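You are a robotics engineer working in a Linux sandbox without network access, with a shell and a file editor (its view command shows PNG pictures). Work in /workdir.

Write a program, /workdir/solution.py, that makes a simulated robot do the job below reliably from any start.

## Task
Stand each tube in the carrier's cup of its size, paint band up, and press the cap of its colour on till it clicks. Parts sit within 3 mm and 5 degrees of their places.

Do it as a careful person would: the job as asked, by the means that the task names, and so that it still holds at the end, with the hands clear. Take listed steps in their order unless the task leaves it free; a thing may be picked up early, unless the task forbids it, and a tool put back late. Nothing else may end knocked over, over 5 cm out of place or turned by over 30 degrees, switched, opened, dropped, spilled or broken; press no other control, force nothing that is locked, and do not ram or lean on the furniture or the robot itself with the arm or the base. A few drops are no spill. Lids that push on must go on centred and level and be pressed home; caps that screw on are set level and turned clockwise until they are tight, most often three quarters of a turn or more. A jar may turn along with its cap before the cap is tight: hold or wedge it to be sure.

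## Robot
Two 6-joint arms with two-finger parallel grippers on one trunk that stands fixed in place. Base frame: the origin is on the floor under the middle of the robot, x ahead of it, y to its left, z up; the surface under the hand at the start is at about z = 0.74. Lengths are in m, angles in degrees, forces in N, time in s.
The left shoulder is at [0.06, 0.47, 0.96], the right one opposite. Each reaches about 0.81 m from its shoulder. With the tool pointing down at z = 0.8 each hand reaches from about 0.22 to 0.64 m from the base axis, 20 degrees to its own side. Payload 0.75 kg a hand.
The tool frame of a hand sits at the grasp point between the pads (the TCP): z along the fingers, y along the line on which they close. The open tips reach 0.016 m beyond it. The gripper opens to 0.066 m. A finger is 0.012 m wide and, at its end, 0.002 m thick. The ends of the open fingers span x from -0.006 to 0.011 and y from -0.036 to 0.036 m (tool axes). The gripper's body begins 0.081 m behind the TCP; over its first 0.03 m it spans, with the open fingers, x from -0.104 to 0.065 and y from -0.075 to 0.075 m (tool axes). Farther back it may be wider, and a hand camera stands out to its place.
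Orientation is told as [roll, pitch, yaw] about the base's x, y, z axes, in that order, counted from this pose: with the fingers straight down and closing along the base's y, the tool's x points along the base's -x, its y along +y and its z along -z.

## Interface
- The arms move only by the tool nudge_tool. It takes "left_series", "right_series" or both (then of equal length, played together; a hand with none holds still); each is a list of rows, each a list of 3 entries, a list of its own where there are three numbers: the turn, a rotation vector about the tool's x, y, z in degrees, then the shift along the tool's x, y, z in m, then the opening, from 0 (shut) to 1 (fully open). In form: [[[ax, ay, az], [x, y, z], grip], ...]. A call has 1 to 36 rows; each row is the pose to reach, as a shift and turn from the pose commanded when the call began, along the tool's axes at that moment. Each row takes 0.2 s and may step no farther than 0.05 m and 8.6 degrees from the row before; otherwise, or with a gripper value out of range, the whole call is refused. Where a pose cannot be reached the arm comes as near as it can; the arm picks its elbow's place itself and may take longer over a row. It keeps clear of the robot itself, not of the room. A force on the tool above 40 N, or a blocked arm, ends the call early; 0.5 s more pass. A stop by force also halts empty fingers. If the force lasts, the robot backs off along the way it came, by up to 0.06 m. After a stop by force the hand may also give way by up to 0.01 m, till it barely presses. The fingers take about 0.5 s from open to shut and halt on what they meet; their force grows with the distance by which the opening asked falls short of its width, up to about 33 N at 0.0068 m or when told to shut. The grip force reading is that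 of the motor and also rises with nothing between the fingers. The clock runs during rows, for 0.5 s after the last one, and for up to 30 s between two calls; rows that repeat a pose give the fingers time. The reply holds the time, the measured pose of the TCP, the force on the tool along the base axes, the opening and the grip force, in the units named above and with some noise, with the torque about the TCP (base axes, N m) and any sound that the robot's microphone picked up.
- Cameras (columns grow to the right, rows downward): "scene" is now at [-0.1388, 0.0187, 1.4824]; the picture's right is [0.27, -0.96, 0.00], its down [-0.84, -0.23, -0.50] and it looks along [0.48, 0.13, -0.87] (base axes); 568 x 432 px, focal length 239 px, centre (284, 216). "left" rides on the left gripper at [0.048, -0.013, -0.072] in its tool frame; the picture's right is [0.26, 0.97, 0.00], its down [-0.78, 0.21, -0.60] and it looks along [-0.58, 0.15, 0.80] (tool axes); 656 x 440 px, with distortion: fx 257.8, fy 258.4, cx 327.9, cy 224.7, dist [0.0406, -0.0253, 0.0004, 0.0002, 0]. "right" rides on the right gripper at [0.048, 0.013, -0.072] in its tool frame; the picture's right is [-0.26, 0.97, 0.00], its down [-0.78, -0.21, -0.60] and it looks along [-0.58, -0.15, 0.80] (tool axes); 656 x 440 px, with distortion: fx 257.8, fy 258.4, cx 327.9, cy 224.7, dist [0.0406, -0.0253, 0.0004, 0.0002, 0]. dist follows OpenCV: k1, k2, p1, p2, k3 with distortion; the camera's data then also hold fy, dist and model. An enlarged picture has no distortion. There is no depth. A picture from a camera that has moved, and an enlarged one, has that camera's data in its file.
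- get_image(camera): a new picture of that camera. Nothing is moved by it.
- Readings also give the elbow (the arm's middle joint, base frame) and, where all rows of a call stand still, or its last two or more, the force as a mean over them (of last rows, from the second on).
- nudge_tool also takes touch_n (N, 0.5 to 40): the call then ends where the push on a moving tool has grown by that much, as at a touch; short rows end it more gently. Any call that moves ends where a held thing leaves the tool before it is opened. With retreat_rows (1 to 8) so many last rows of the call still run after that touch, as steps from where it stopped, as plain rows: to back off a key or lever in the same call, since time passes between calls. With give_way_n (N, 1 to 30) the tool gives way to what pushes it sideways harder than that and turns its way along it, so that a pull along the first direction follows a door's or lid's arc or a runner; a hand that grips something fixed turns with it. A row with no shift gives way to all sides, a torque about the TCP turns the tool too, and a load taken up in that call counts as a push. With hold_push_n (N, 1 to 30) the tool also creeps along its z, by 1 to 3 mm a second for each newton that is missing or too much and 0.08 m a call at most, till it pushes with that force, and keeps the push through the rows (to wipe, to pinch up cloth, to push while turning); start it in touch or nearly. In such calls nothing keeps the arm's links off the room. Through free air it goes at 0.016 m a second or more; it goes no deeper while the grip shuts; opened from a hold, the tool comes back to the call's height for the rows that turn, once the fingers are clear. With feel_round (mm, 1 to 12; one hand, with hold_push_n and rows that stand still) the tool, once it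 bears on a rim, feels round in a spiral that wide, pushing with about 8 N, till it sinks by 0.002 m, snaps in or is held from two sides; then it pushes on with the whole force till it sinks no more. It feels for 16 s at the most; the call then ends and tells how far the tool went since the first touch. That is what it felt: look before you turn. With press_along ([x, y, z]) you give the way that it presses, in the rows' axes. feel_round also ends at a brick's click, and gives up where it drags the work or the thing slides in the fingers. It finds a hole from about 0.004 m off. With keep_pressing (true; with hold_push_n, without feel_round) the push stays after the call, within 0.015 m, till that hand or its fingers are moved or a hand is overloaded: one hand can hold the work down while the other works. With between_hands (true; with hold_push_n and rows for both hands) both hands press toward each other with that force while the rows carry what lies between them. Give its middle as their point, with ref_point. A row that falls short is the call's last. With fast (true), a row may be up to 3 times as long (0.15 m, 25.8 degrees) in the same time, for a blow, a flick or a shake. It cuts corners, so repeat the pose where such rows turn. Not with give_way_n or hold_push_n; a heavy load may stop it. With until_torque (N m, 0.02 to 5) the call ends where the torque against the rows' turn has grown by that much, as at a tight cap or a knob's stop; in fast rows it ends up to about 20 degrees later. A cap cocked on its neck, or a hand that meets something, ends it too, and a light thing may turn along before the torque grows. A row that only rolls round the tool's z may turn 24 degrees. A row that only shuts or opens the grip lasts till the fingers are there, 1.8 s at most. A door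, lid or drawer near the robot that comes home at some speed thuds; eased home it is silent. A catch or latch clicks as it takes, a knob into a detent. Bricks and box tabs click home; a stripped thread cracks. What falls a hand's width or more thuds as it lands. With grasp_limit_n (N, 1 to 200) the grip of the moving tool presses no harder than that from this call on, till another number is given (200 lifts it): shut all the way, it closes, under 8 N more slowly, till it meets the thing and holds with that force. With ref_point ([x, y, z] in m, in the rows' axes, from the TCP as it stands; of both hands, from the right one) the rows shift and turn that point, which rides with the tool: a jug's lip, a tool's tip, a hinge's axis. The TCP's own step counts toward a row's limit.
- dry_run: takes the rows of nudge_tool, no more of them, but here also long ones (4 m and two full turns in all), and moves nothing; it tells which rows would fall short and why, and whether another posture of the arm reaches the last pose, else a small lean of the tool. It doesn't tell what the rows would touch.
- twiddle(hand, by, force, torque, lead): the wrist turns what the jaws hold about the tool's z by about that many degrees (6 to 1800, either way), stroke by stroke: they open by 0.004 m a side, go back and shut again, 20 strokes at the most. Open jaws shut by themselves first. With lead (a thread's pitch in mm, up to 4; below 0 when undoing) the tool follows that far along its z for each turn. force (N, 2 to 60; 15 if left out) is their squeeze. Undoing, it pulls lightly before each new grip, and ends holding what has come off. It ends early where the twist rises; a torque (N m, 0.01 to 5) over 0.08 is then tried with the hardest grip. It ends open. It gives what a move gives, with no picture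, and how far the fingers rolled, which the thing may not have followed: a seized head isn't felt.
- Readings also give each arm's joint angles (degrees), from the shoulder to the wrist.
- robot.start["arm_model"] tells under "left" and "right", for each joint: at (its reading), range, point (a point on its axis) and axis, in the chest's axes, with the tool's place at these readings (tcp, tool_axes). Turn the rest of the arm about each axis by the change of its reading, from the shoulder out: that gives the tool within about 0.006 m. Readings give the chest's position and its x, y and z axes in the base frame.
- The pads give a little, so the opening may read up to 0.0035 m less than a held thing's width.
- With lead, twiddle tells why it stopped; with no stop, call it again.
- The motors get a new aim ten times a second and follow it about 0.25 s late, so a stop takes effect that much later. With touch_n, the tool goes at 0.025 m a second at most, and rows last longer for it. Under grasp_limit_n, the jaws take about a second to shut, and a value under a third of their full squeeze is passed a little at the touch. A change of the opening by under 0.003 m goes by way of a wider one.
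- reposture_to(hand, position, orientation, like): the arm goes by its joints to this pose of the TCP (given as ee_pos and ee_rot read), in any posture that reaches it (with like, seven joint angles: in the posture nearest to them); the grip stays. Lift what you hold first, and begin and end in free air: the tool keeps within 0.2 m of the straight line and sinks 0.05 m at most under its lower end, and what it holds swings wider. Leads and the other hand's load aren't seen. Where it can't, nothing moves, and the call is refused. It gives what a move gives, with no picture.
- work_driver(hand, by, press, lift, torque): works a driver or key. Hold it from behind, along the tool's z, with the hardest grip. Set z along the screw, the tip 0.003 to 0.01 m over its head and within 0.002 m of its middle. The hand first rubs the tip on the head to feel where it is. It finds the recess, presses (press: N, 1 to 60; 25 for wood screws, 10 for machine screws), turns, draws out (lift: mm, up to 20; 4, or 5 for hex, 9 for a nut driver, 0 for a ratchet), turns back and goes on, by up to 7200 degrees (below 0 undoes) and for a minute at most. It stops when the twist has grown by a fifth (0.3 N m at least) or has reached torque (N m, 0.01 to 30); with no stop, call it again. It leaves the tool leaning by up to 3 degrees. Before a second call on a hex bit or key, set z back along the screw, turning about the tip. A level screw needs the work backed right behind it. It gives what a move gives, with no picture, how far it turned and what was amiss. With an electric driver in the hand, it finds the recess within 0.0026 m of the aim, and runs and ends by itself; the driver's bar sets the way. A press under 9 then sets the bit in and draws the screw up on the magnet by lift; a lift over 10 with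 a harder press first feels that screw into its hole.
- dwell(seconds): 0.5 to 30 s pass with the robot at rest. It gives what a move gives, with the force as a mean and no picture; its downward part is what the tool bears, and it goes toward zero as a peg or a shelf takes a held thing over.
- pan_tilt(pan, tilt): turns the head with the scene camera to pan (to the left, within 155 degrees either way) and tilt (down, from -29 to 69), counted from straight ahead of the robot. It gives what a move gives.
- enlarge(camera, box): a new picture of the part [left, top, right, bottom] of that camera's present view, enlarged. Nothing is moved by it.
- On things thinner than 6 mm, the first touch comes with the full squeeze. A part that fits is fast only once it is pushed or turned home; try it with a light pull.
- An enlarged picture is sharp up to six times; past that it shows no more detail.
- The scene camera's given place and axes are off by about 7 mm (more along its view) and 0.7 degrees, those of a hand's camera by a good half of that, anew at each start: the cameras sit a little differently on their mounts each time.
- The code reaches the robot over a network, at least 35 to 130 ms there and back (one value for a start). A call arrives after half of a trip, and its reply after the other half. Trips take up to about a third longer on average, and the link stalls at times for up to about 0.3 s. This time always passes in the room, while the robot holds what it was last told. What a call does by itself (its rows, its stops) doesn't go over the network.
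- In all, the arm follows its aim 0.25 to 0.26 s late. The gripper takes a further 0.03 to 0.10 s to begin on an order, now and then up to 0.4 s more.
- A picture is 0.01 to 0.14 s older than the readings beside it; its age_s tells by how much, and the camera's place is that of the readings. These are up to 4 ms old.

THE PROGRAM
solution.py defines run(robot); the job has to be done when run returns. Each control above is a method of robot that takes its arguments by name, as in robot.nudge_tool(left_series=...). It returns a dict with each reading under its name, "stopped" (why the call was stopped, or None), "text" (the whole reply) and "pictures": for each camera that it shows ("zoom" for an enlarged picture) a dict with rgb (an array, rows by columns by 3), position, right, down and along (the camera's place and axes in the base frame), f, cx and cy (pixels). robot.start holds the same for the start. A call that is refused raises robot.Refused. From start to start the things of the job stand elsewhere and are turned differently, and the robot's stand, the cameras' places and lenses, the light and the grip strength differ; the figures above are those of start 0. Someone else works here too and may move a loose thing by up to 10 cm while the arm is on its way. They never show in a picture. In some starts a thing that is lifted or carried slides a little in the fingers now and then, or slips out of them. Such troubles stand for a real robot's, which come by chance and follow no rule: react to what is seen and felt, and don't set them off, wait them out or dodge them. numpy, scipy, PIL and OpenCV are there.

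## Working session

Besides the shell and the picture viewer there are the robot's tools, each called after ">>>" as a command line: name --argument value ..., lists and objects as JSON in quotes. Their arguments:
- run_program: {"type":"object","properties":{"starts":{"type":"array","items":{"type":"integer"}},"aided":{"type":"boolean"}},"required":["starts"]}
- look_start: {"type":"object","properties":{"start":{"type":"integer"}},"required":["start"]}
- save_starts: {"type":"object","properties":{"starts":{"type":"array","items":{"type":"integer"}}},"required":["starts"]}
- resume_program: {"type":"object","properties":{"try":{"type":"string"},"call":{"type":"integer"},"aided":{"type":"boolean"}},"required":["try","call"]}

Start 0 reads:
time: 0.0
left_ee_pos: [0.3636, 0.2068, 1.0282]
left_ee_rot: [0.9, 0.9, -0.1]
left_contact_force: [0.0, 0.4, 0.5]
left_moment: [0.01, -0.04, -0.05]
left_gripper_width: 0.0659
left_grip_force: 0.1
left_joint angles: [40.9, 9.3, 0.0, 84.3, 0.0, 87.8, 40.8]
left_elbow: [0.141, 0.4001, 1.2461]
right_ee_pos: [0.2796, -0.0716, 1.0808]
right_ee_rot: [-1.1, 0.6, 0.3]
right_contact_force: [0.3, -0.2, 0.0]
right_moment: [-0.01, -0.03, -0.01]
right_gripper_width: 0.0659
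right_grip_force: 0.1
right_joint angles: [61.2, 21.6, 0.0, 56.2, 0.0, 103.5, 60.8]
right_elbow: [0.1401, -0.3249, 1.2172]
chest position: [0.0, -0.0001, 0.9598]
chest axes: [[1.0, 0.0004, 0.0], [-0.0004, 1.0, 0.0], [0.0, 0.0, 1.0]]
head pan, tilt: [15.4, 60.1]
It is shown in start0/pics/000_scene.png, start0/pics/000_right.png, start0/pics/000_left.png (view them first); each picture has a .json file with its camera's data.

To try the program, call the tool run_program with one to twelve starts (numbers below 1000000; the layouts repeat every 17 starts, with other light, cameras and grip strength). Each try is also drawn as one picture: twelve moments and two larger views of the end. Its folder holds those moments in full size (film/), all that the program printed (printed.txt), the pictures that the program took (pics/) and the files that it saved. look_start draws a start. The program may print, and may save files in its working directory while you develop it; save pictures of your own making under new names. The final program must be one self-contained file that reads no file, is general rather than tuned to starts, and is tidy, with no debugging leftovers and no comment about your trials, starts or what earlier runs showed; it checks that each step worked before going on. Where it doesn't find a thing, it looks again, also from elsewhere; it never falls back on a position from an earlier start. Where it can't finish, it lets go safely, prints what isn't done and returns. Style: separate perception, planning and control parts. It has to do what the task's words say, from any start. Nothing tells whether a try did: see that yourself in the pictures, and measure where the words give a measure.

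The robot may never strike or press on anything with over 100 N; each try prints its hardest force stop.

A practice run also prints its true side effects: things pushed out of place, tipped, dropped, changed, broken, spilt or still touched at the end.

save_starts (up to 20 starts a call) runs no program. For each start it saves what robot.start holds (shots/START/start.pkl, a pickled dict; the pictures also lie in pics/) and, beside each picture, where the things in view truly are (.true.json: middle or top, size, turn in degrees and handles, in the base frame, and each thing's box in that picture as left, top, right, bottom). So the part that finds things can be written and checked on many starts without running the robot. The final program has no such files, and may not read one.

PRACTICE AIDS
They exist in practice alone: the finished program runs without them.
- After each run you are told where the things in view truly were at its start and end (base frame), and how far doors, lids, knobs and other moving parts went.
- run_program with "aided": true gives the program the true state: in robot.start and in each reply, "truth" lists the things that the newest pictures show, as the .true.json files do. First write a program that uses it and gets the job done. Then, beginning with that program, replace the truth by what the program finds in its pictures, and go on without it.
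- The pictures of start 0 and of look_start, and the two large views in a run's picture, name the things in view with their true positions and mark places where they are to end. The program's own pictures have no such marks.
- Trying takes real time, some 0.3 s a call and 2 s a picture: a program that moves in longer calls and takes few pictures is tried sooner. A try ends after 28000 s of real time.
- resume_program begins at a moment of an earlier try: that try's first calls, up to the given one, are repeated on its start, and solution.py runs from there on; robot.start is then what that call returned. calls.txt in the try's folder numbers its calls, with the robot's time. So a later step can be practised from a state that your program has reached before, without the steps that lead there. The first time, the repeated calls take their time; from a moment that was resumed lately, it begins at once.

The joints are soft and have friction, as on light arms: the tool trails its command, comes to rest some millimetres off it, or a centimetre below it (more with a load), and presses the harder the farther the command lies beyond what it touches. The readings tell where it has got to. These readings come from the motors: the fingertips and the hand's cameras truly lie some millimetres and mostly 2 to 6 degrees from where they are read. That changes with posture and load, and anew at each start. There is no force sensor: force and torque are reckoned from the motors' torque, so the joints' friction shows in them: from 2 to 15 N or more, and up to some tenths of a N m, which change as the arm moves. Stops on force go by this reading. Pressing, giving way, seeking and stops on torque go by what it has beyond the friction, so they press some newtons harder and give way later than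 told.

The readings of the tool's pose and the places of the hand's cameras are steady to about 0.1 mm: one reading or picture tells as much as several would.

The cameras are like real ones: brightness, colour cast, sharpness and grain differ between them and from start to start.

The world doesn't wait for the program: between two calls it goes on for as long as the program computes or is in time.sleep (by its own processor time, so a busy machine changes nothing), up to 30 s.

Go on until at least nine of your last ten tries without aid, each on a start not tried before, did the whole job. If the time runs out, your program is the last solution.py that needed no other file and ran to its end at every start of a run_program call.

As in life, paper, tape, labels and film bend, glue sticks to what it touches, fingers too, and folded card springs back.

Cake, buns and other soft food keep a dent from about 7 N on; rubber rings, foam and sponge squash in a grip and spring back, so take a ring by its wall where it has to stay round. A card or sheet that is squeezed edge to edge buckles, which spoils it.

```bash
cd /workdir; ls -laR . | head -50; nproc; free -g; python3 -c "import numpy, scipy, cv2, PIL; print(numpy.__version__, scipy.__version__, cv2.__version__, PIL.__version__)"; python3 --version; cat start0/pics/*.json
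```

```text
.:
total 16
drwxr-xr-x  4 agent agent 4096 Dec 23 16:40 .
drwxr-xr-x 22 root  root  4096 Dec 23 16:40 ..
drwxr-xr-x  2 agent agent 4096 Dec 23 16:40 pics
drwxr-xr-x  3 agent agent 4096 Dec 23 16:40 start0

./pics:
total 8
drwxr-xr-x 2 agent agent 4096 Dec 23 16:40 .
drwxr-xr-x 4 agent agent 4096 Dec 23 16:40 ..

./start0:
total 12
drwxr-xr-x 3 agent agent 4096 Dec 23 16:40 .
drwxr-xr-x 4 agent agent 4096 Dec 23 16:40 ..
drwxr-xr-x 2 agent agent 4096 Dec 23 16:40 pics

./start0/pics:
total 1144
drwxr-xr-x 2 agent agent   4096 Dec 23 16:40 .
drwxr-xr-x 3 agent agent   4096 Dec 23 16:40 ..
-rw-r--r-- 1 agent agent    276 Jan  1  1970 000_left.json
-rw-r--r-- 1 agent agent 381027 Jan  1  1970 000_left.png
-rw-r--r-- 1 agent agent    277 Jan  1  1970 000_right.json
-rw-r--r-- 1 agent agent 370062 Jan  1  1970 000_right.png
-rw-r--r-- 1 agent agent    199 Jan  1  1970 000_scene.json
-rw-r--r-- 1 agent agent 390326 Jan  1  1970 000_scene.png
2
               total        used        free      shared  buff/cache   available
Mem:               3           0           3           0           0           3
Swap:              0           0           0
2.3.5 1.16.1 4.12.0 12.3.0
Python 3.13.15
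{"position": [0.3164, 0.1929, 1.1014], "right": [-0.2533, 0.9672, 0.0195], "down": [0.7863, 0.1942, 0.5866], "along": [0.5636, 0.1639, -0.8097], "f": 257.8, "cx": 327.9, "cy": 224.7, "fy": 258.4, "dist": [0.0406, -0.0253, 0.0004, 0.0002, 0], "model": "radial", "age_s": 0.051}{"position": [0.2325, -0.0577, 1.1532], "right": [0.2517, 0.9676, -0.02], "down": [0.7825, -0.1913, 0.5925], "along": [0.5695, -0.1647, -0.8053], "f": 257.8, "cx": 327.9, "cy": 224.7, "fy": 258.4, "dist": [0.0406, -0.0253, 0.0004, 0.0002, 0], "model": "radial", "age_s": 0.025}{"position": [-0.1388, 0.0187, 1.4824], "right": [0.2657, -0.9641, 0.0], "down": [-0.8353, -0.2302, -0.4992], "along": [0.4813, 0.1327, -0.8665], "f": 239.1, "cx": 284.0, "cy": 216.0, "age_s": 0.053}
```

View /workdir/start0/pics/000_scene.png

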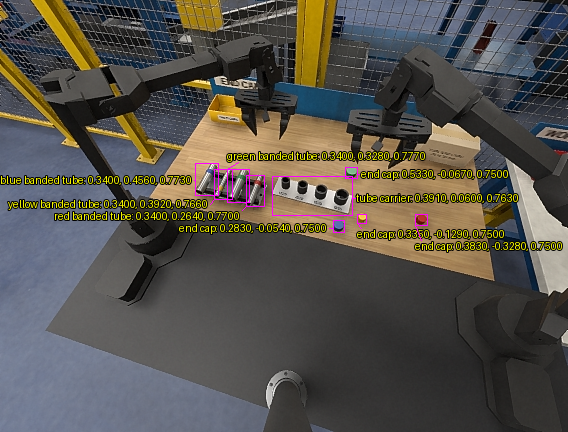

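View /workdir/start0/pics/000_right.png

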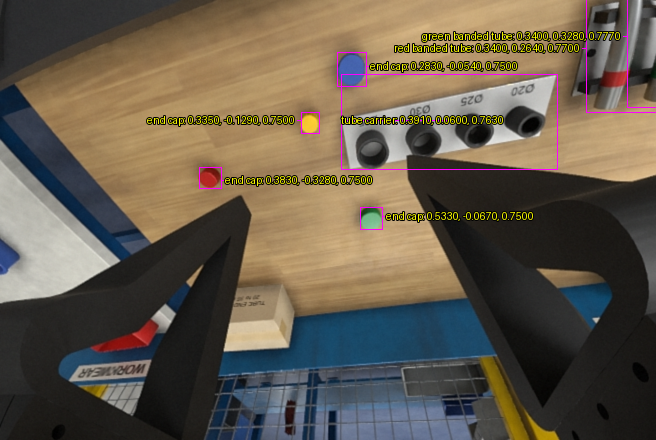

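View /workdir/start0/pics/000_left.png

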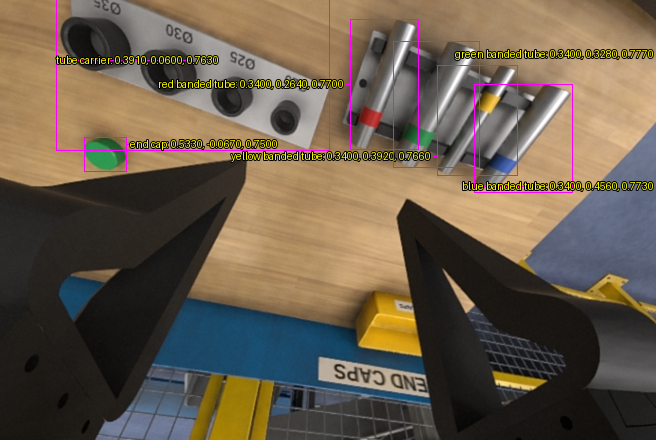

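>>> save_starts --starts '[0,1,2,3,4,5,6,7,8,9,10,11,12,13,14,15,16]'

```text
shots/0: start.pkl, pics/000_scene.true.json, pics/000_right.true.json, pics/000_left.true.json
shots/1: start.pkl, pics/000_scene.true.json, pics/000_right.true.json, pics/000_left.true.json
shots/2: start.pkl, pics/000_scene.true.json, pics/000_right.true.json, pics/000_left.true.json
shots/3: start.pkl, pics/000_scene.true.json, pics/000_right.true.json, pics/000_left.true.json
shots/4: start.pkl, pics/000_scene.true.json, pics/000_right.true.json, pics/000_left.true.json
shots/5: start.pkl, pics/000_scene.true.json, pics/000_right.true.json, pics/000_left.true.json
shots/6: start.pkl, pics/000_scene.true.json, pics/000_right.true.json, pics/000_left.true.json
shots/7: start.pkl, pics/000_scene.true.json, pics/000_right.true.json, pics/000_left.true.json
shots/8: start.pkl, pics/000_scene.true.json, pics/000_right.true.json, pics/000_left.true.json
shots/9: start.pkl, pics/000_scene.true.json, pics/000_right.true.json, pics/000_left.true.json
shots/10: start.pkl, pics/000_scene.true.json, pics/000_right.true.json, pics/000_left.true.json
shots/11: start.pkl, pics/000_scene.true.json, pics/000_right.true.json, pics/000_left.true.json
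shots/12: start.pkl, pics/000_scene.true.json, pics/000_right.true.json, pics/000_left.true.json
shots/13: start.pkl, pics/000_scene.true.json, pics/000_right.true.json, pics/000_left.true.json
shots/14: start.pkl, pics/000_scene.true.json, pics/000_right.true.json, pics/000_left.true.json
shots/15: start.pkl, pics/000_scene.true.json, pics/000_right.true.json, pics/000_left.true.json
shots/16: start.pkl, pics/000_scene.true.json, pics/000_right.true.json, pics/000_left.true.json
```

```bash
cd /workdir; ls -R shots/0; cat shots/0/pics/000_scene.true.json; echo; python3 -c "
import pickle
s=pickle.load(open('shots/0/start.pkl','rb'))
for k,v in s.items():
    if k=='pictures':
        for c,p in v.items(): print(c,{a:(b if a!='rgb' else b.shape) for a,b in p.items()})
    else: print(k,':',v)
"
```

```text
shots/0:
pics
start.pkl

shots/0/pics:
000_left.json
000_left.png
000_left.true.json
000_right.json
000_right.png
000_right.true.json
000_scene.json
000_scene.png
000_scene.true.json
{"time_s": 0.0, "things": [{"name": "tube carrier", "centre": [0.391, 0.06, 0.763], "size": [0.29, 0.084, 0.046], "yaw": -93.0, "tilt": 0, "foot_top_z": [0.74, 0.786], "box": [272, 176, 352, 215]}, {"name": "yellow banded tube", "centre": [0.34, 0.392, 0.766], "size": [0.02, 0.02, 0.13], "yaw": -90.0, "tilt": 90, "foot_top_z": [0.756, 0.776], "box": [214, 169, 232, 199]}, {"name": "red banded tube", "centre": [0.34, 0.264, 0.77], "size": [0.025, 0.025, 0.13], "yaw": -90.0, "tilt": 90, "foot_top_z": [0.757, 0.782], "box": [246, 175, 264, 206]}, {"name": "blue banded tube", "centre": [0.34, 0.456, 0.773], "size": [0.03, 0.03, 0.13], "yaw": -90.0, "tilt": 90, "foot_top_z": [0.758, 0.788], "box": [195, 163, 218, 195]}, {"name": "green banded tube", "centre": [0.34, 0.328, 0.777], "size": [0.035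, 0.035, 0.13], "yaw": -90.0, "tilt": 90, "foot_top_z": [0.759, 0.794], "box": [227, 169, 249, 202]}, {"name": "end cap", "centre": [0.335, -0.129, 0.75], "size": [0.026, 0.026, 0.021], "yaw": 92.0, "tilt": 0, "foot_top_z": [0.74, 0.761], "box": [357, 214, 366, 223]}, {"name": "end cap", "centre": [0.383, -0.328, 0.75], "size": [0.031, 0.031, 0.021], "yaw": 136.0, "tilt": 0, "foot_top_z": [0.74, 0.761], "box": [415, 214, 427, 225]}, {"name": "end cap", "centre": [0.283, -0.054, 0.75], "size": [0.036, 0.036, 0.021], "yaw": -11.0, "tilt": 0, "foot_top_z": [0.74, 0.761], "box": [333, 220, 344, 232]}, {"name": "end cap", "centre": [0.533, -0.067, 0.75], "size": [0.041, 0.041, 0.021], "yaw": 142.0, "tilt": 0, "foot_top_z": [0.74, 0.761], "box": [345, 167, 357, 178]}]}
stopped : None
text : time: 0.0
left_ee_pos: [0.3636, 0.2068, 1.0282]
left_ee_rot: [0.9, 0.9, -0.1]
left_contact_force: [0.0, 0.4, 0.5]
left_moment: [0.01, -0.04, -0.05]
left_gripper_width: 0.0659
left_grip_force: 0.1
left_joint angles: [40.9, 9.3, 0.0, 84.3, 0.0, 87.8, 40.8]
left_elbow: [0.141, 0.4001, 1.2461]
right_ee_pos: [0.2796, -0.0716, 1.0808]
right_ee_rot: [-1.1, 0.6, 0.3]
right_contact_force: [0.3, -0.2, 0.0]
right_moment: [-0.01, -0.03, -0.01]
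right_gripper_width: 0.0659
right_grip_force: 0.1
right_joint angles: [61.2, 21.6, 0.0, 56.2, 0.0, 103.5, 60.8]
right_elbow: [0.1401, -0.3249, 1.2172]
chest position: [0.0, -0.0001, 0.9598]
chest axes: [[1.0, 0.0004, 0.0], [-0.0004, 1.0, 0.0], [0.0, 0.0, 1.0]]
head pan, tilt: [15.4, 60.1]
time : 0.0
left_ee_pos : [0.3636, 0.2068, 1.0282]
left_ee_rot : [0.9, 0.9, -0.1]
left_contact_force : [0.0, 0.4, 0.5]
left_moment : [0.01, -0.04, -0.05]
left_gripper_width : 0.0659
left_grip_force : 0.1
left_joint angles : [40.9, 9.3, 0.0, 84.3, 0.0, 87.8, 40.8]
left_elbow : [0.141, 0.4001, 1.2461]
right_ee_pos : [0.2796, -0.0716, 1.0808]
right_ee_rot : [-1.1, 0.6, 0.3]
right_contact_force : [0.3, -0.2, 0.0]
right_moment : [-0.01, -0.03, -0.01]
right_gripper_width : 0.0659
right_grip_force : 0.1
right_joint angles : [61.2, 21.6, 0.0, 56.2, 0.0, 103.5, 60.8]
right_elbow : [0.1401, -0.3249, 1.2172]
chest position : [0.0, -0.0001, 0.9598]
chest axes : [[1.0, 0.0004, 0.0], [-0.0004, 1.0, 0.0], [0.0, 0.0, 1.0]]
head pan, tilt : [15.4, 60.1]
scene {'position': array([-0.1388,  0.0187,  1.4824]), 'right': array([ 0.2657, -0.9641,  0.    ]), 'down': array([-0.8353, -0.2302, -0.4992]), 'along': array([ 0.4813,  0.1327, -0.8665]), 'f': 239.1, 'cx': 284.0, 'cy': 216.0, 'age_s': 0.053, 'rgb': (432, 568, 3)}
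right {'position': array([ 0.2325, -0.0577,  1.1532]), 'right': array([ 0.2517,  0.9676, -0.02  ]), 'down': array([ 0.7825, -0.1913,  0.5925]), 'along': array([ 0.5695, -0.1647, -0.8053]), 'f': 257.8, 'cx': 327.9, 'cy': 224.7, 'fy': 258.4, 'dist': array([ 0.0406, -0.0253,  0.0004,  0.0002,  0.    ]), 'model': 'radial', 'age_s': 0.025, 'rgb': (440, 656, 3)}
left {'position': array([0.3164, 0.1929, 1.1014]), 'right': array([-0.2533,  0.9672,  0.0195]), 'down': array([0.7863, 0.1942, 0.5866]), 'along': array([ 0.5636,  0.1639, -0.8097]), 'f': 257.8, 'cx': 327.9, 'cy': 224.7, 'fy': 258.4, 'dist': array([ 0.0406, -0.0253,  0.0004,  0.0002,  0.    ]), 'model': 'radial', 'age_s': 0.051, 'rgb': (440, 656, 3)}
arm_model : {'left': {'at': [40.94, 9.27, 0.0, 84.27, 0.0, 87.77, 40.79], 'range': [[-175.0, 175.0], [-104.0, 70.0], [0.0, 0.0], [2.0, 178.0], [-175.0, 175.0], [-105.0, 126.0], [-175.0, 175.0]], 'point': [[0.06, 0.47, -0.048], [0.06, 0.47, 0.0], [0.06, 0.47, 0.0], [0.1409, 0.3998, 0.2865], [0.2917, 0.269, 0.2741], [0.3671, 0.2036, 0.268], [0.3653, 0.2052, 0.1632]], 'axis': [[0.0, 0.0, -1.0], [0.6553, 0.7554, 0.0], [0.0, 0.0, 0.0], [0.6553, 0.7554, 0.0], [-0.7539, 0.6541, 0.0618], [0.6553, 0.7554, 0.0], [0.0173, -0.015, 0.9997]], 'slides': [False, False, False, False, False, False, False], 'tcp': [0.3637, 0.2066, 0.0683], 'tool_axes': [[-0.9999, 0.0018, 0.0165], [0.0021, 0.9999, 0.0149], [-0.0165, 0.015, -0.9998]]}, 'right': {'at': [61.15, 21.6, 0.0, 56.16, 0.0, 103.47, 60.82], 'range': [[-175.0, 175.0], [-104.0, 70.0], [0.0, 0.0], [2.0, 178.0], [-175.0, 175.0], [-105.0, 126.0], [-175.0, 175.0]], 'point': [[0.06, -0.47, -0.0481], [0.06, -0.47, 0.0], [0.06, -0.47, 0.0], [0.14, -0.3248, 0.257], [0.2343, -0.1536, 0.2994], [0.2815, -0.068, 0.3207], [0.2804, -0.07, 0.2159]], 'axis':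 [[0.0, 0.0, 1.0], [-0.8759, 0.4825, 0.0], [0.0, 0.0, 0.0], [-0.8759, 0.4825, 0.0], [0.4715, 0.856, 0.2121], [-0.8759, 0.4825, 0.0001], [-0.0104, -0.0187, -0.9998]], 'slides': [False, False, False, False, False, False, False], 'tcp': [0.2795, -0.0717, 0.121], 'tool_axes': [[-0.9999, -0.0048, 0.0097], [-0.005, 0.9998, -0.0186], [-0.0096, -0.0187, -0.9998]]}}
```

```bash
cd /workdir; cat > show_truth.py <<'E'
import json,pickle,sys
for i in range(17):
    s=pickle.load(open(f'shots/{i}/start.pkl','rb'))
    print('---',i,s['left_ee_pos'],s['right_ee_pos'],s['chest position'],s['head pan, tilt'], s['pictures']['scene']['position'], s['pictures']['scene']['f'], s['pictures']['left']['f'])
    t=json.load(open(f'shots/{i}/pics/000_scene.true.json'))
    for th in t['things']:
        print('   ',th['name'],th['centre'],th['size'],th['yaw'],th['tilt'],th['foot_top_z'], {k:v for k,v in th.items() if k not in('name','centre','size','yaw','tilt','foot_top_z','box')})
E
python3 show_truth.py
```

```text
--- 0 [0.3636, 0.2068, 1.0282] [0.2796, -0.0716, 1.0808] [0.0, -0.0001, 0.9598] [15.4, 60.1] [-0.1388  0.0187  1.4824] 239.1 257.8
    tube carrier [0.391, 0.06, 0.763] [0.29, 0.084, 0.046] -93.0 0 [0.74, 0.786] {}
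    yellow banded tube [0.34, 0.392, 0.766] [0.02, 0.02, 0.13] -90.0 90 [0.756, 0.776] {}
    red banded tube [0.34, 0.264, 0.77] [0.025, 0.025, 0.13] -90.0 90 [0.757, 0.782] {}
    blue banded tube [0.34, 0.456, 0.773] [0.03, 0.03, 0.13] -90.0 90 [0.758, 0.788] {}
    green banded tube [0.34, 0.328, 0.777] [0.035, 0.035, 0.13] -90.0 90 [0.759, 0.794] {}
    end cap [0.335, -0.129, 0.75] [0.026, 0.026, 0.021] 92.0 0 [0.74, 0.761] {}
    end cap [0.383, -0.328, 0.75] [0.031, 0.031, 0.021] 136.0 0 [0.74, 0.761] {}
    end cap [0.283, -0.054, 0.75] [0.036, 0.036, 0.021] -11.0 0 [0.74, 0.761] {}
    end cap [0.533, -0.067, 0.75] [0.041, 0.041, 0.021] 142.0 0 [0.74, 0.761] {}
--- 1 [0.3618, 0.2087, 0.9995] [0.3327, -0.1157, 0.9909] [0.0, 0.0, 0.96] [-1.9, 39.8] [-0.1156 -0.003   1.5114] 214.0 257.8
    tube carrier [0.524, 0.045, 0.763] [0.29, 0.084, 0.046] 9.0 0 [0.74, 0.786] {}
    yellow banded tube [0.49, 0.392, 0.766] [0.02, 0.02, 0.13] -90.0 90 [0.756, 0.776] {}
    red banded tube [0.49, 0.264, 0.77] [0.025, 0.025, 0.13] -90.0 90 [0.757, 0.782] {}
    blue banded tube [0.49, 0.456, 0.773] [0.03, 0.03, 0.13] -90.0 90 [0.758, 0.788] {}
    green banded tube [0.49, 0.328, 0.777] [0.035, 0.035, 0.13] -90.0 90 [0.759, 0.794] {}
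    end cap [0.513, -0.096, 0.75] [0.026, 0.026, 0.021] -36.0 0 [0.74, 0.761] {}
    end cap [0.433, -0.069, 0.75] [0.031, 0.031, 0.021] -14.0 0 [0.74, 0.761] {}
    end cap [0.423, -0.214, 0.75] [0.036, 0.036, 0.021] 63.0 0 [0.74, 0.761] {}
    end cap [0.39, -0.149, 0.75] [0.041, 0.041, 0.021] -85.0 0 [0.74, 0.761] {}
--- 2 [0.4501, 0.2613, 0.9753] [0.3275, -0.1323, 1.002] [-0.0001, -0.0, 0.96] [7.2, 60.8] [-0.1379  0.0088  1.4815] 218.1 257.8
    tube carrier [0.548, 0.013, 0.763] [0.29, 0.084, 0.046] -176.0 0 [0.74, 0.786] {}
    yellow banded tube [0.34, 0.342, 0.766] [0.02, 0.02, 0.13] -90.0 90 [0.756, 0.776] {}
    red banded tube [0.34, 0.214, 0.77] [0.025, 0.025, 0.13] -90.0 90 [0.757, 0.782] {}
    blue banded tube [0.34, 0.406, 0.773] [0.03, 0.03, 0.13] -90.0 90 [0.758, 0.788] {}
    green banded tube [0.34, 0.278, 0.777] [0.035, 0.035, 0.13] -90.0 90 [0.759, 0.794] {}
    end cap [0.345, -0.178, 0.75] [0.026, 0.026, 0.021] 99.0 0 [0.74, 0.761] {}
    end cap [0.342, -0.117, 0.75] [0.031, 0.031, 0.021] -44.0 0 [0.74, 0.761] {}
    end cap [0.29, -0.419, 0.75] [0.036, 0.036, 0.021] 140.0 0 [0.74, 0.761] {}
    end cap [0.363, -0.292, 0.75] [0.041, 0.041, 0.021] 124.0 0 [0.74, 0.761] {}
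    bench bin [0.745, 0.46, 0.77] [0.19, 0.12, 0.06] -87.0 0 [0.74, 0.8] {}
--- 3 [0.3231, 0.1443, 1.0555] [0.2797, -0.0702, 1.0817] [0.0002, -0.0, 0.9601] [15.2, 44.5] [-0.1225  0.0229  1.504 ] 234.0 257.8
    tube carrier [0.534, -0.013, 0.763] [0.29, 0.084, 0.046] -177.0 0 [0.74, 0.786] {}
    yellow banded tube [0.39, 0.342, 0.766] [0.02, 0.02, 0.13] -90.0 90 [0.756, 0.776] {}
    red banded tube [0.39, 0.214, 0.77] [0.025, 0.025, 0.13] -90.0 90 [0.757, 0.782] {}
    blue banded tube [0.39, 0.406, 0.773] [0.03, 0.03, 0.13] -90.0 90 [0.758, 0.788] {}
    green banded tube [0.39, 0.278, 0.777] [0.035, 0.035, 0.13] -90.0 90 [0.759, 0.794] {}
    end cap [0.366, -0.272, 0.75] [0.026, 0.026, 0.021] 3.0 0 [0.74, 0.761] {}
    end cap [0.325, 0.089, 0.75] [0.031, 0.031, 0.021] 157.0 0 [0.74, 0.761] {}
    end cap [0.438, -0.216, 0.75] [0.036, 0.036, 0.021] 90.0 0 [0.74, 0.761] {}
    end cap [0.468, -0.288, 0.75] [0.041, 0.041, 0.021] -145.0 0 [0.74, 0.761] {}
--- 4 [0.282, 0.0661, 1.0767] [0.3712, -0.1904, 1.016] [-0.0, 0.0001, 0.9599] [5.6, 52.3] [-0.1275  0.0077  1.4926] 211.7 257.8
    tube carrier [0.634, -0.173, 0.763] [0.29, 0.084, 0.046] 30.0 0 [0.74, 0.786] {}
    yellow banded tube [0.44, 0.292, 0.766] [0.02, 0.02, 0.13] -90.0 90 [0.756, 0.776] {}
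    red banded tube [0.44, 0.164, 0.77] [0.025, 0.025, 0.13] -90.0 90 [0.757, 0.782] {}
    blue banded tube [0.44, 0.356, 0.773] [0.03, 0.03, 0.13] -90.0 90 [0.758, 0.788] {}
    green banded tube [0.44, 0.228, 0.777] [0.035, 0.035, 0.13] -90.0 90 [0.759, 0.794] {}
    end cap [0.685, -0.387, 0.75] [0.026, 0.026, 0.021] -52.0 0 [0.74, 0.761] {}
    end cap [0.305, -0.207, 0.75] [0.031, 0.031, 0.021] 16.0 0 [0.74, 0.761] {}
    end cap [0.503, -0.446, 0.75] [0.036, 0.036, 0.021] 113.0 0 [0.74, 0.761] {}
    end cap [0.366, -0.061, 0.75] [0.041, 0.041, 0.021] -9.0 0 [0.74, 0.761] {}
--- 5 [0.3834, 0.2821, 1.0793] [0.2851, -0.0424, 1.0465] [0.0001, -0.0001, 0.9601] [15.7, 55.8] [-0.1326  0.0209  1.4856] 229.4 257.8
    tube carrier [0.502, 0.023, 0.763] [0.29, 0.084, 0.046] -31.0 0 [0.74, 0.786] {}
    yellow banded tube [0.34, 0.392, 0.766] [0.02, 0.02, 0.13] -90.0 90 [0.756, 0.776] {}
    red banded tube [0.34, 0.264, 0.77] [0.025, 0.025, 0.13] -90.0 90 [0.757, 0.782] {}
    blue banded tube [0.34, 0.456, 0.773] [0.03, 0.03, 0.13] -90.0 90 [0.758, 0.788] {}
    green banded tube [0.34, 0.328, 0.777] [0.035, 0.035, 0.13] -90.0 90 [0.759, 0.794] {}
    end cap [0.453, -0.182, 0.75] [0.026, 0.026, 0.021] -70.0 0 [0.74, 0.761] {}
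    end cap [0.279, -0.193, 0.75] [0.031, 0.031, 0.021] -157.0 0 [0.74, 0.761] {}
    end cap [0.268, -0.126, 0.75] [0.036, 0.036, 0.021] 115.0 0 [0.74, 0.761] {}
    end cap [0.304, -0.036, 0.75] [0.041, 0.041, 0.021] -22.0 0 [0.74, 0.761] {}
--- 6 [0.3813, 0.1708, 0.9756] [0.3429, -0.0815, 0.9929] [-0.0001, -0.0002, 0.9599] [-5.2, 47.5] [-0.1225 -0.0077  1.4996] 220.8 257.8
    tube carrier [0.414, 0.067, 0.763] [0.29, 0.084, 0.046] -35.0 0 [0.74, 0.786] {}
    yellow banded tube [0.39, 0.342, 0.766] [0.02, 0.02, 0.13] -90.0 90 [0.756, 0.776] {}
    red banded tube [0.39, 0.214, 0.77] [0.025, 0.025, 0.13] -90.0 90 [0.757, 0.782] {}
    blue banded tube [0.39, 0.406, 0.773] [0.03, 0.03, 0.13] -90.0 90 [0.758, 0.788] {}
    green banded tube [0.39, 0.278, 0.777] [0.035, 0.035, 0.13] -90.0 90 [0.759, 0.794] {}
    end cap [0.271, -0.179, 0.75] [0.026, 0.026, 0.021] 100.0 0 [0.74, 0.761] {}
    end cap [0.346, -0.147, 0.75] [0.031, 0.031, 0.021] -27.0 0 [0.74, 0.761] {}
    end cap [0.428, -0.382, 0.75] [0.036, 0.036, 0.021] 158.0 0 [0.74, 0.761] {}
    end cap [0.329, -0.306, 0.75] [0.041, 0.041, 0.021] -39.0 0 [0.74, 0.761] {}
--- 7 [0.3336, 0.1161, 1.0442] [0.369, -0.1949, 1.0208] [-0.0001, 0.0001, 0.9598] [9.6, 47.3] [-0.1233  0.0142  1.4998] 235.1 257.8
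    tube carrier [0.496, -0.014, 0.763] [0.29, 0.084, 0.046] 178.0 0 [0.74, 0.786] {}
    yellow banded tube [0.39, 0.292, 0.766] [0.02, 0.02, 0.13] -90.0 90 [0.756, 0.776] {}
    red banded tube [0.39, 0.164, 0.77] [0.025, 0.025, 0.13] -90.0 90 [0.757, 0.782] {}
    blue banded tube [0.39, 0.356, 0.773] [0.03, 0.03, 0.13] -90.0 90 [0.758, 0.788] {}
    green banded tube [0.39, 0.228, 0.777] [0.035, 0.035, 0.13] -90.0 90 [0.759, 0.794] {}
    end cap [0.509, -0.113, 0.75] [0.026, 0.026, 0.021] -153.0 0 [0.74, 0.761] {}
    end cap [0.463, -0.196, 0.75] [0.031, 0.031, 0.021] 102.0 0 [0.74, 0.761] {}
    end cap [0.458, -0.294, 0.75] [0.036, 0.036, 0.021] 28.0 0 [0.74, 0.761] {}
    end cap [0.571, -0.219, 0.75] [0.041, 0.041, 0.021] -45.0 0 [0.74, 0.761] {}
--- 8 [0.37, 0.1946, 1.0323] [0.2786, -0.0739, 1.0383] [0.0002, -0.0001, 0.9601] [8.8, 58.7] [-0.1355  0.011   1.484 ] 218.9 257.8
    tube carrier [0.566, 0.005, 0.763] [0.29, 0.084, 0.046] 157.0 0 [0.74, 0.786] {}
    yellow banded tube [0.39, 0.342, 0.766] [0.02, 0.02, 0.13] -90.0 90 [0.756, 0.776] {}
    red banded tube [0.39, 0.214, 0.77] [0.025, 0.025, 0.13] -90.0 90 [0.757, 0.782] {}
    blue banded tube [0.39, 0.406, 0.773] [0.03, 0.03, 0.13] -90.0 90 [0.758, 0.788] {}
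    green banded tube [0.39, 0.278, 0.777] [0.035, 0.035, 0.13] -90.0 90 [0.759, 0.794] {}
    end cap [0.494, -0.139, 0.75] [0.026, 0.026, 0.021] -143.0 0 [0.74, 0.761] {}
    end cap [0.271, -0.12, 0.75] [0.031, 0.031, 0.021] -142.0 0 [0.74, 0.761] {}
    end cap [0.371, -0.087, 0.75] [0.036, 0.036, 0.021] 62.0 0 [0.74, 0.761] {}
    end cap [0.313, 0.025, 0.75] [0.041, 0.041, 0.021] 60.0 0 [0.74, 0.761] {}
--- 9 [0.3927, 0.2427, 1.0395] [0.2699, -0.1044, 1.0741] [0.0002, -0.0, 0.9601] [6.1, 61.7] [-0.1389  0.0072  1.4804] 232.8 257.8
    tube carrier [0.51, -0.03, 0.763] [0.29, 0.084, 0.046] -111.0 0 [0.74, 0.786] {}
    yellow banded tube [0.39, 0.342, 0.766] [0.02, 0.02, 0.13] -90.0 90 [0.756, 0.776] {}
    red banded tube [0.39, 0.214, 0.77] [0.025, 0.025, 0.13] -90.0 90 [0.757, 0.782] {}
    blue banded tube [0.39, 0.406, 0.773] [0.03, 0.03, 0.13] -90.0 90 [0.758, 0.788] {}
    green banded tube [0.39, 0.278, 0.777] [0.035, 0.035, 0.13] -90.0 90 [0.759, 0.794] {}
    end cap [0.646, -0.181, 0.75] [0.026, 0.026, 0.021] 48.0 0 [0.74, 0.761] {}
    end cap [0.314, -0.206, 0.75] [0.031, 0.031, 0.021] -135.0 0 [0.74, 0.761] {}
    end cap [0.45, -0.289, 0.75] [0.036, 0.036, 0.021] -3.0 0 [0.74, 0.761] {}
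    end cap [0.309, -0.029, 0.75] [0.041, 0.041, 0.021] -15.0 0 [0.74, 0.761] {}
--- 10 [0.3014, 0.1868, 1.0818] [0.2756, -0.0872, 1.0643] [0.0002, 0.0002, 0.9598] [15.5, 49.5] [-0.1273  0.0222  1.4965] 263.7 257.8
    tube carrier [0.593, 0.089, 0.763] [0.29, 0.084, 0.046] -123.0 0 [0.74, 0.786] {}
    yellow banded tube [0.39, 0.392, 0.766] [0.02, 0.02, 0.13] -90.0 90 [0.756, 0.776] {}
    red banded tube [0.39, 0.264, 0.77] [0.025, 0.025, 0.13] -90.0 90 [0.757, 0.782] {}
    blue banded tube [0.39, 0.456, 0.773] [0.03, 0.03, 0.13] -90.0 90 [0.758, 0.788] {}
    green banded tube [0.39, 0.328, 0.777] [0.035, 0.035, 0.13] -90.0 90 [0.759, 0.794] {}
    end cap [0.537, -0.099, 0.75] [0.026, 0.026, 0.021] 8.0 0 [0.74, 0.761] {}
    end cap [0.594, -0.122, 0.75] [0.031, 0.031, 0.021] 144.0 0 [0.74, 0.761] {}
    end cap [0.302, -0.261, 0.75] [0.036, 0.036, 0.021] -74.0 0 [0.74, 0.761] {}
    end cap [0.424, -0.139, 0.75] [0.041, 0.041, 0.021] -101.0 0 [0.74, 0.761] {}
--- 11 [0.3273, 0.133, 0.986] [0.3202, -0.1499, 1.0364] [-0.0002, 0.0001, 0.9601] [-6.1, 52.7] [-0.1281 -0.0085  1.4921] 216.3 257.8
    tube carrier [0.643, -0.16, 0.763] [0.29, 0.084, 0.046] -179.0 0 [0.74, 0.786] {}
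    yellow banded tube [0.44, 0.392, 0.766] [0.02, 0.02, 0.13] -90.0 90 [0.756, 0.776] {}
    red banded tube [0.44, 0.264, 0.77] [0.025, 0.025, 0.13] -90.0 90 [0.757, 0.782] {}
    blue banded tube [0.44, 0.456, 0.773] [0.03, 0.03, 0.13] -90.0 90 [0.758, 0.788] {}
    green banded tube [0.44, 0.328, 0.777] [0.035, 0.035, 0.13] -90.0 90 [0.759, 0.794] {}
    end cap [0.484, -0.032, 0.75] [0.026, 0.026, 0.021] -176.0 0 [0.74, 0.761] {}
    end cap [0.479, -0.32, 0.75] [0.031, 0.031, 0.021] -9.0 0 [0.74, 0.761] {}
    end cap [0.321, -0.076, 0.75] [0.036, 0.036, 0.021] -63.0 0 [0.74, 0.761] {}
    end cap [0.301, -0.254, 0.75] [0.041, 0.041, 0.021] 77.0 0 [0.74, 0.761] {}
--- 12 [0.3301, 0.1274, 1.0172] [0.3208, -0.1478, 1.0324] [-0.0, -0.0, 0.96] [4.3, 45.9] [-0.121   0.0065  1.5019] 248.1 257.8
    tube carrier [0.432, 0.05, 0.763] [0.29, 0.084, 0.046] 92.0 0 [0.74, 0.786] {}
    yellow banded tube [0.34, 0.392, 0.766] [0.02, 0.02, 0.13] -90.0 90 [0.756, 0.776] {}
    red banded tube [0.34, 0.264, 0.77] [0.025, 0.025, 0.13] -90.0 90 [0.757, 0.782] {}
    blue banded tube [0.34, 0.456, 0.773] [0.03, 0.03, 0.13] -90.0 90 [0.758, 0.788] {}
    green banded tube [0.34, 0.328, 0.777] [0.035, 0.035, 0.13] -90.0 90 [0.759, 0.794] {}
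    end cap [0.281, 0.072, 0.75] [0.026, 0.026, 0.021] -172.0 0 [0.74, 0.761] {}
    end cap [0.283, -0.292, 0.75] [0.031, 0.031, 0.021] -112.0 0 [0.74, 0.761] {}
    end cap [0.275, -0.197, 0.75] [0.036, 0.036, 0.021] 80.0 0 [0.74, 0.761] {}
    end cap [0.347, -0.355, 0.75] [0.041, 0.041, 0.021] 116.0 0 [0.74, 0.761] {}
--- 13 [0.3285, 0.1317, 1.0399] [0.3322, -0.1199, 1.043] [0.0001, -0.0001, 0.9602] [0.9, 41.7] [-1.1710e-01  1.4000e-03  1.5083e+00] 288.9 257.8
    tube carrier [0.515, 0.009, 0.763] [0.29, 0.084, 0.046] -9.0 0 [0.74, 0.786] {}
    yellow banded tube [0.49, 0.392, 0.766] [0.02, 0.02, 0.13] -90.0 90 [0.756, 0.776] {}
    red banded tube [0.49, 0.264, 0.77] [0.025, 0.025, 0.13] -90.0 90 [0.757, 0.782] {}
    blue banded tube [0.49, 0.456, 0.773] [0.03, 0.03, 0.13] -90.0 90 [0.758, 0.788] {}
    green banded tube [0.49, 0.328, 0.777] [0.035, 0.035, 0.13] -90.0 90 [0.759, 0.794] {}
    end cap [0.619, -0.122, 0.75] [0.026, 0.026, 0.021] 39.0 0 [0.74, 0.761] {}
    end cap [0.518, -0.171, 0.75] [0.031, 0.031, 0.021] -17.0 0 [0.74, 0.761] {}
    end cap [0.391, -0.127, 0.75] [0.036, 0.036, 0.021] 174.0 0 [0.74, 0.761] {}
    end cap [0.558, -0.261, 0.75] [0.041, 0.041, 0.021] -15.0 0 [0.74, 0.761] {}
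--- 14 [0.2794, 0.0759, 1.0475] [0.3674, -0.1974, 1.0109] [-0.0001, 0.0, 0.96] [4.3, 51.5] [-0.1266  0.0061  1.4937] 240.6 257.8
    tube carrier [0.492, -0.067, 0.763] [0.29, 0.084, 0.046] 136.0 0 [0.74, 0.786] {}
    yellow banded tube [0.39, 0.242, 0.766] [0.02, 0.02, 0.13] -90.0 90 [0.756, 0.776] {}
    red banded tube [0.39, 0.114, 0.77] [0.025, 0.025, 0.13] -90.0 90 [0.757, 0.782] {}
    blue banded tube [0.39, 0.306, 0.773] [0.03, 0.03, 0.13] -90.0 90 [0.758, 0.788] {}
    green banded tube [0.39, 0.178, 0.777] [0.035, 0.035, 0.13] -90.0 90 [0.759, 0.794] {}
    end cap [0.309, -0.191, 0.75] [0.026, 0.026, 0.021] 12.0 0 [0.74, 0.761] {}
    end cap [0.305, -0.1, 0.75] [0.031, 0.031, 0.021] 112.0 0 [0.74, 0.761] {}
    end cap [0.416, -0.297, 0.75] [0.036, 0.036, 0.021] 176.0 0 [0.74, 0.761] {}
    end cap [0.494, -0.255, 0.75] [0.041, 0.041, 0.021] -7.0 0 [0.74, 0.761] {}
--- 15 [0.3308, 0.1244, 0.9974] [0.3719, -0.1888, 0.996] [-0.0002, 0.0, 0.96] [3.3, 45.5] [-0.1205  0.0049  1.5024] 261.5 257.8
    tube carrier [0.571, 0.064, 0.763] [0.29, 0.084, 0.046] -124.0 0 [0.74, 0.786] {}
    yellow banded tube [0.49, 0.392, 0.766] [0.02, 0.02, 0.13] -90.0 90 [0.756, 0.776] {}
    red banded tube [0.49, 0.264, 0.77] [0.025, 0.025, 0.13] -90.0 90 [0.757, 0.782] {}
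    blue banded tube [0.49, 0.456, 0.773] [0.03, 0.03, 0.13] -90.0 90 [0.758, 0.788] {}
    green banded tube [0.49, 0.328, 0.777] [0.035, 0.035, 0.13] -90.0 90 [0.759, 0.794] {}
    end cap [0.57, -0.153, 0.75] [0.026, 0.026, 0.021] -156.0 0 [0.74, 0.761] {}
    end cap [0.493, -0.247, 0.75] [0.031, 0.031, 0.021] -53.0 0 [0.74, 0.761] {}
    end cap [0.39, -0.043, 0.75] [0.036, 0.036, 0.021] 8.0 0 [0.74, 0.761] {}
    end cap [0.49, -0.416, 0.75] [0.041, 0.041, 0.021] -137.0 0 [0.74, 0.761] {}
--- 16 [0.325, 0.1402, 1.0307] [0.3707, -0.1928, 1.0195] [-0.0001, -0.0001, 0.9601] [1.5, 54.6] [-0.1299  0.002   1.4894] 294.8 257.8
    tube carrier [0.601, -0.111, 0.763] [0.29, 0.084, 0.046] 142.0 0 [0.74, 0.786] {}
    yellow banded tube [0.44, 0.242, 0.766] [0.02, 0.02, 0.13] -90.0 90 [0.756, 0.776] {}
    red banded tube [0.44, 0.114, 0.77] [0.025, 0.025, 0.13] -90.0 90 [0.757, 0.782] {}
    blue banded tube [0.44, 0.306, 0.773] [0.03, 0.03, 0.13] -90.0 90 [0.758, 0.788] {}
    green banded tube [0.44, 0.178, 0.777] [0.035, 0.035, 0.13] -90.0 90 [0.759, 0.794] {}
    end cap [0.415, -0.404, 0.75] [0.026, 0.026, 0.021] -38.0 0 [0.74, 0.761] {}
    end cap [0.457, -0.327, 0.75] [0.031, 0.031, 0.021] -70.0 0 [0.74, 0.761] {}
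    end cap [0.414, -0.178, 0.75] [0.036, 0.036, 0.021] -160.0 0 [0.74, 0.761] {}
    end cap [0.373, 0.006, 0.75] [0.041, 0.041, 0.021] 9.0 0 [0.74, 0.761] {}
```

```bash
cd /workdir; mkdir -p v; python3 -c "
import pickle,numpy as np,cv2
ims=[]
for i in range(17):
    s=pickle.load(open(f'shots/{i}/start.pkl','rb'))
    im=s['pictures']['scene']['rgb'][60:300,120:480].copy()
    im=cv2.resize(im,None,fx=1.6,fy=1.6,interpolation=cv2.INTER_CUBIC)
    cv2.putText(im,str(i),(5,25),0,1,(255,255,0),2)
    ims.append(im)
ims.append(ims[0]*0)
for k in range(2):
    g=np.vstack([np.hstack(ims[k*9+r*3:k*9+r*3+3]) for r in range(3)])
    cv2.imwrite(f'v/all{k}.png',g[:,:,::-1])
"
```

```text
(no output)
```

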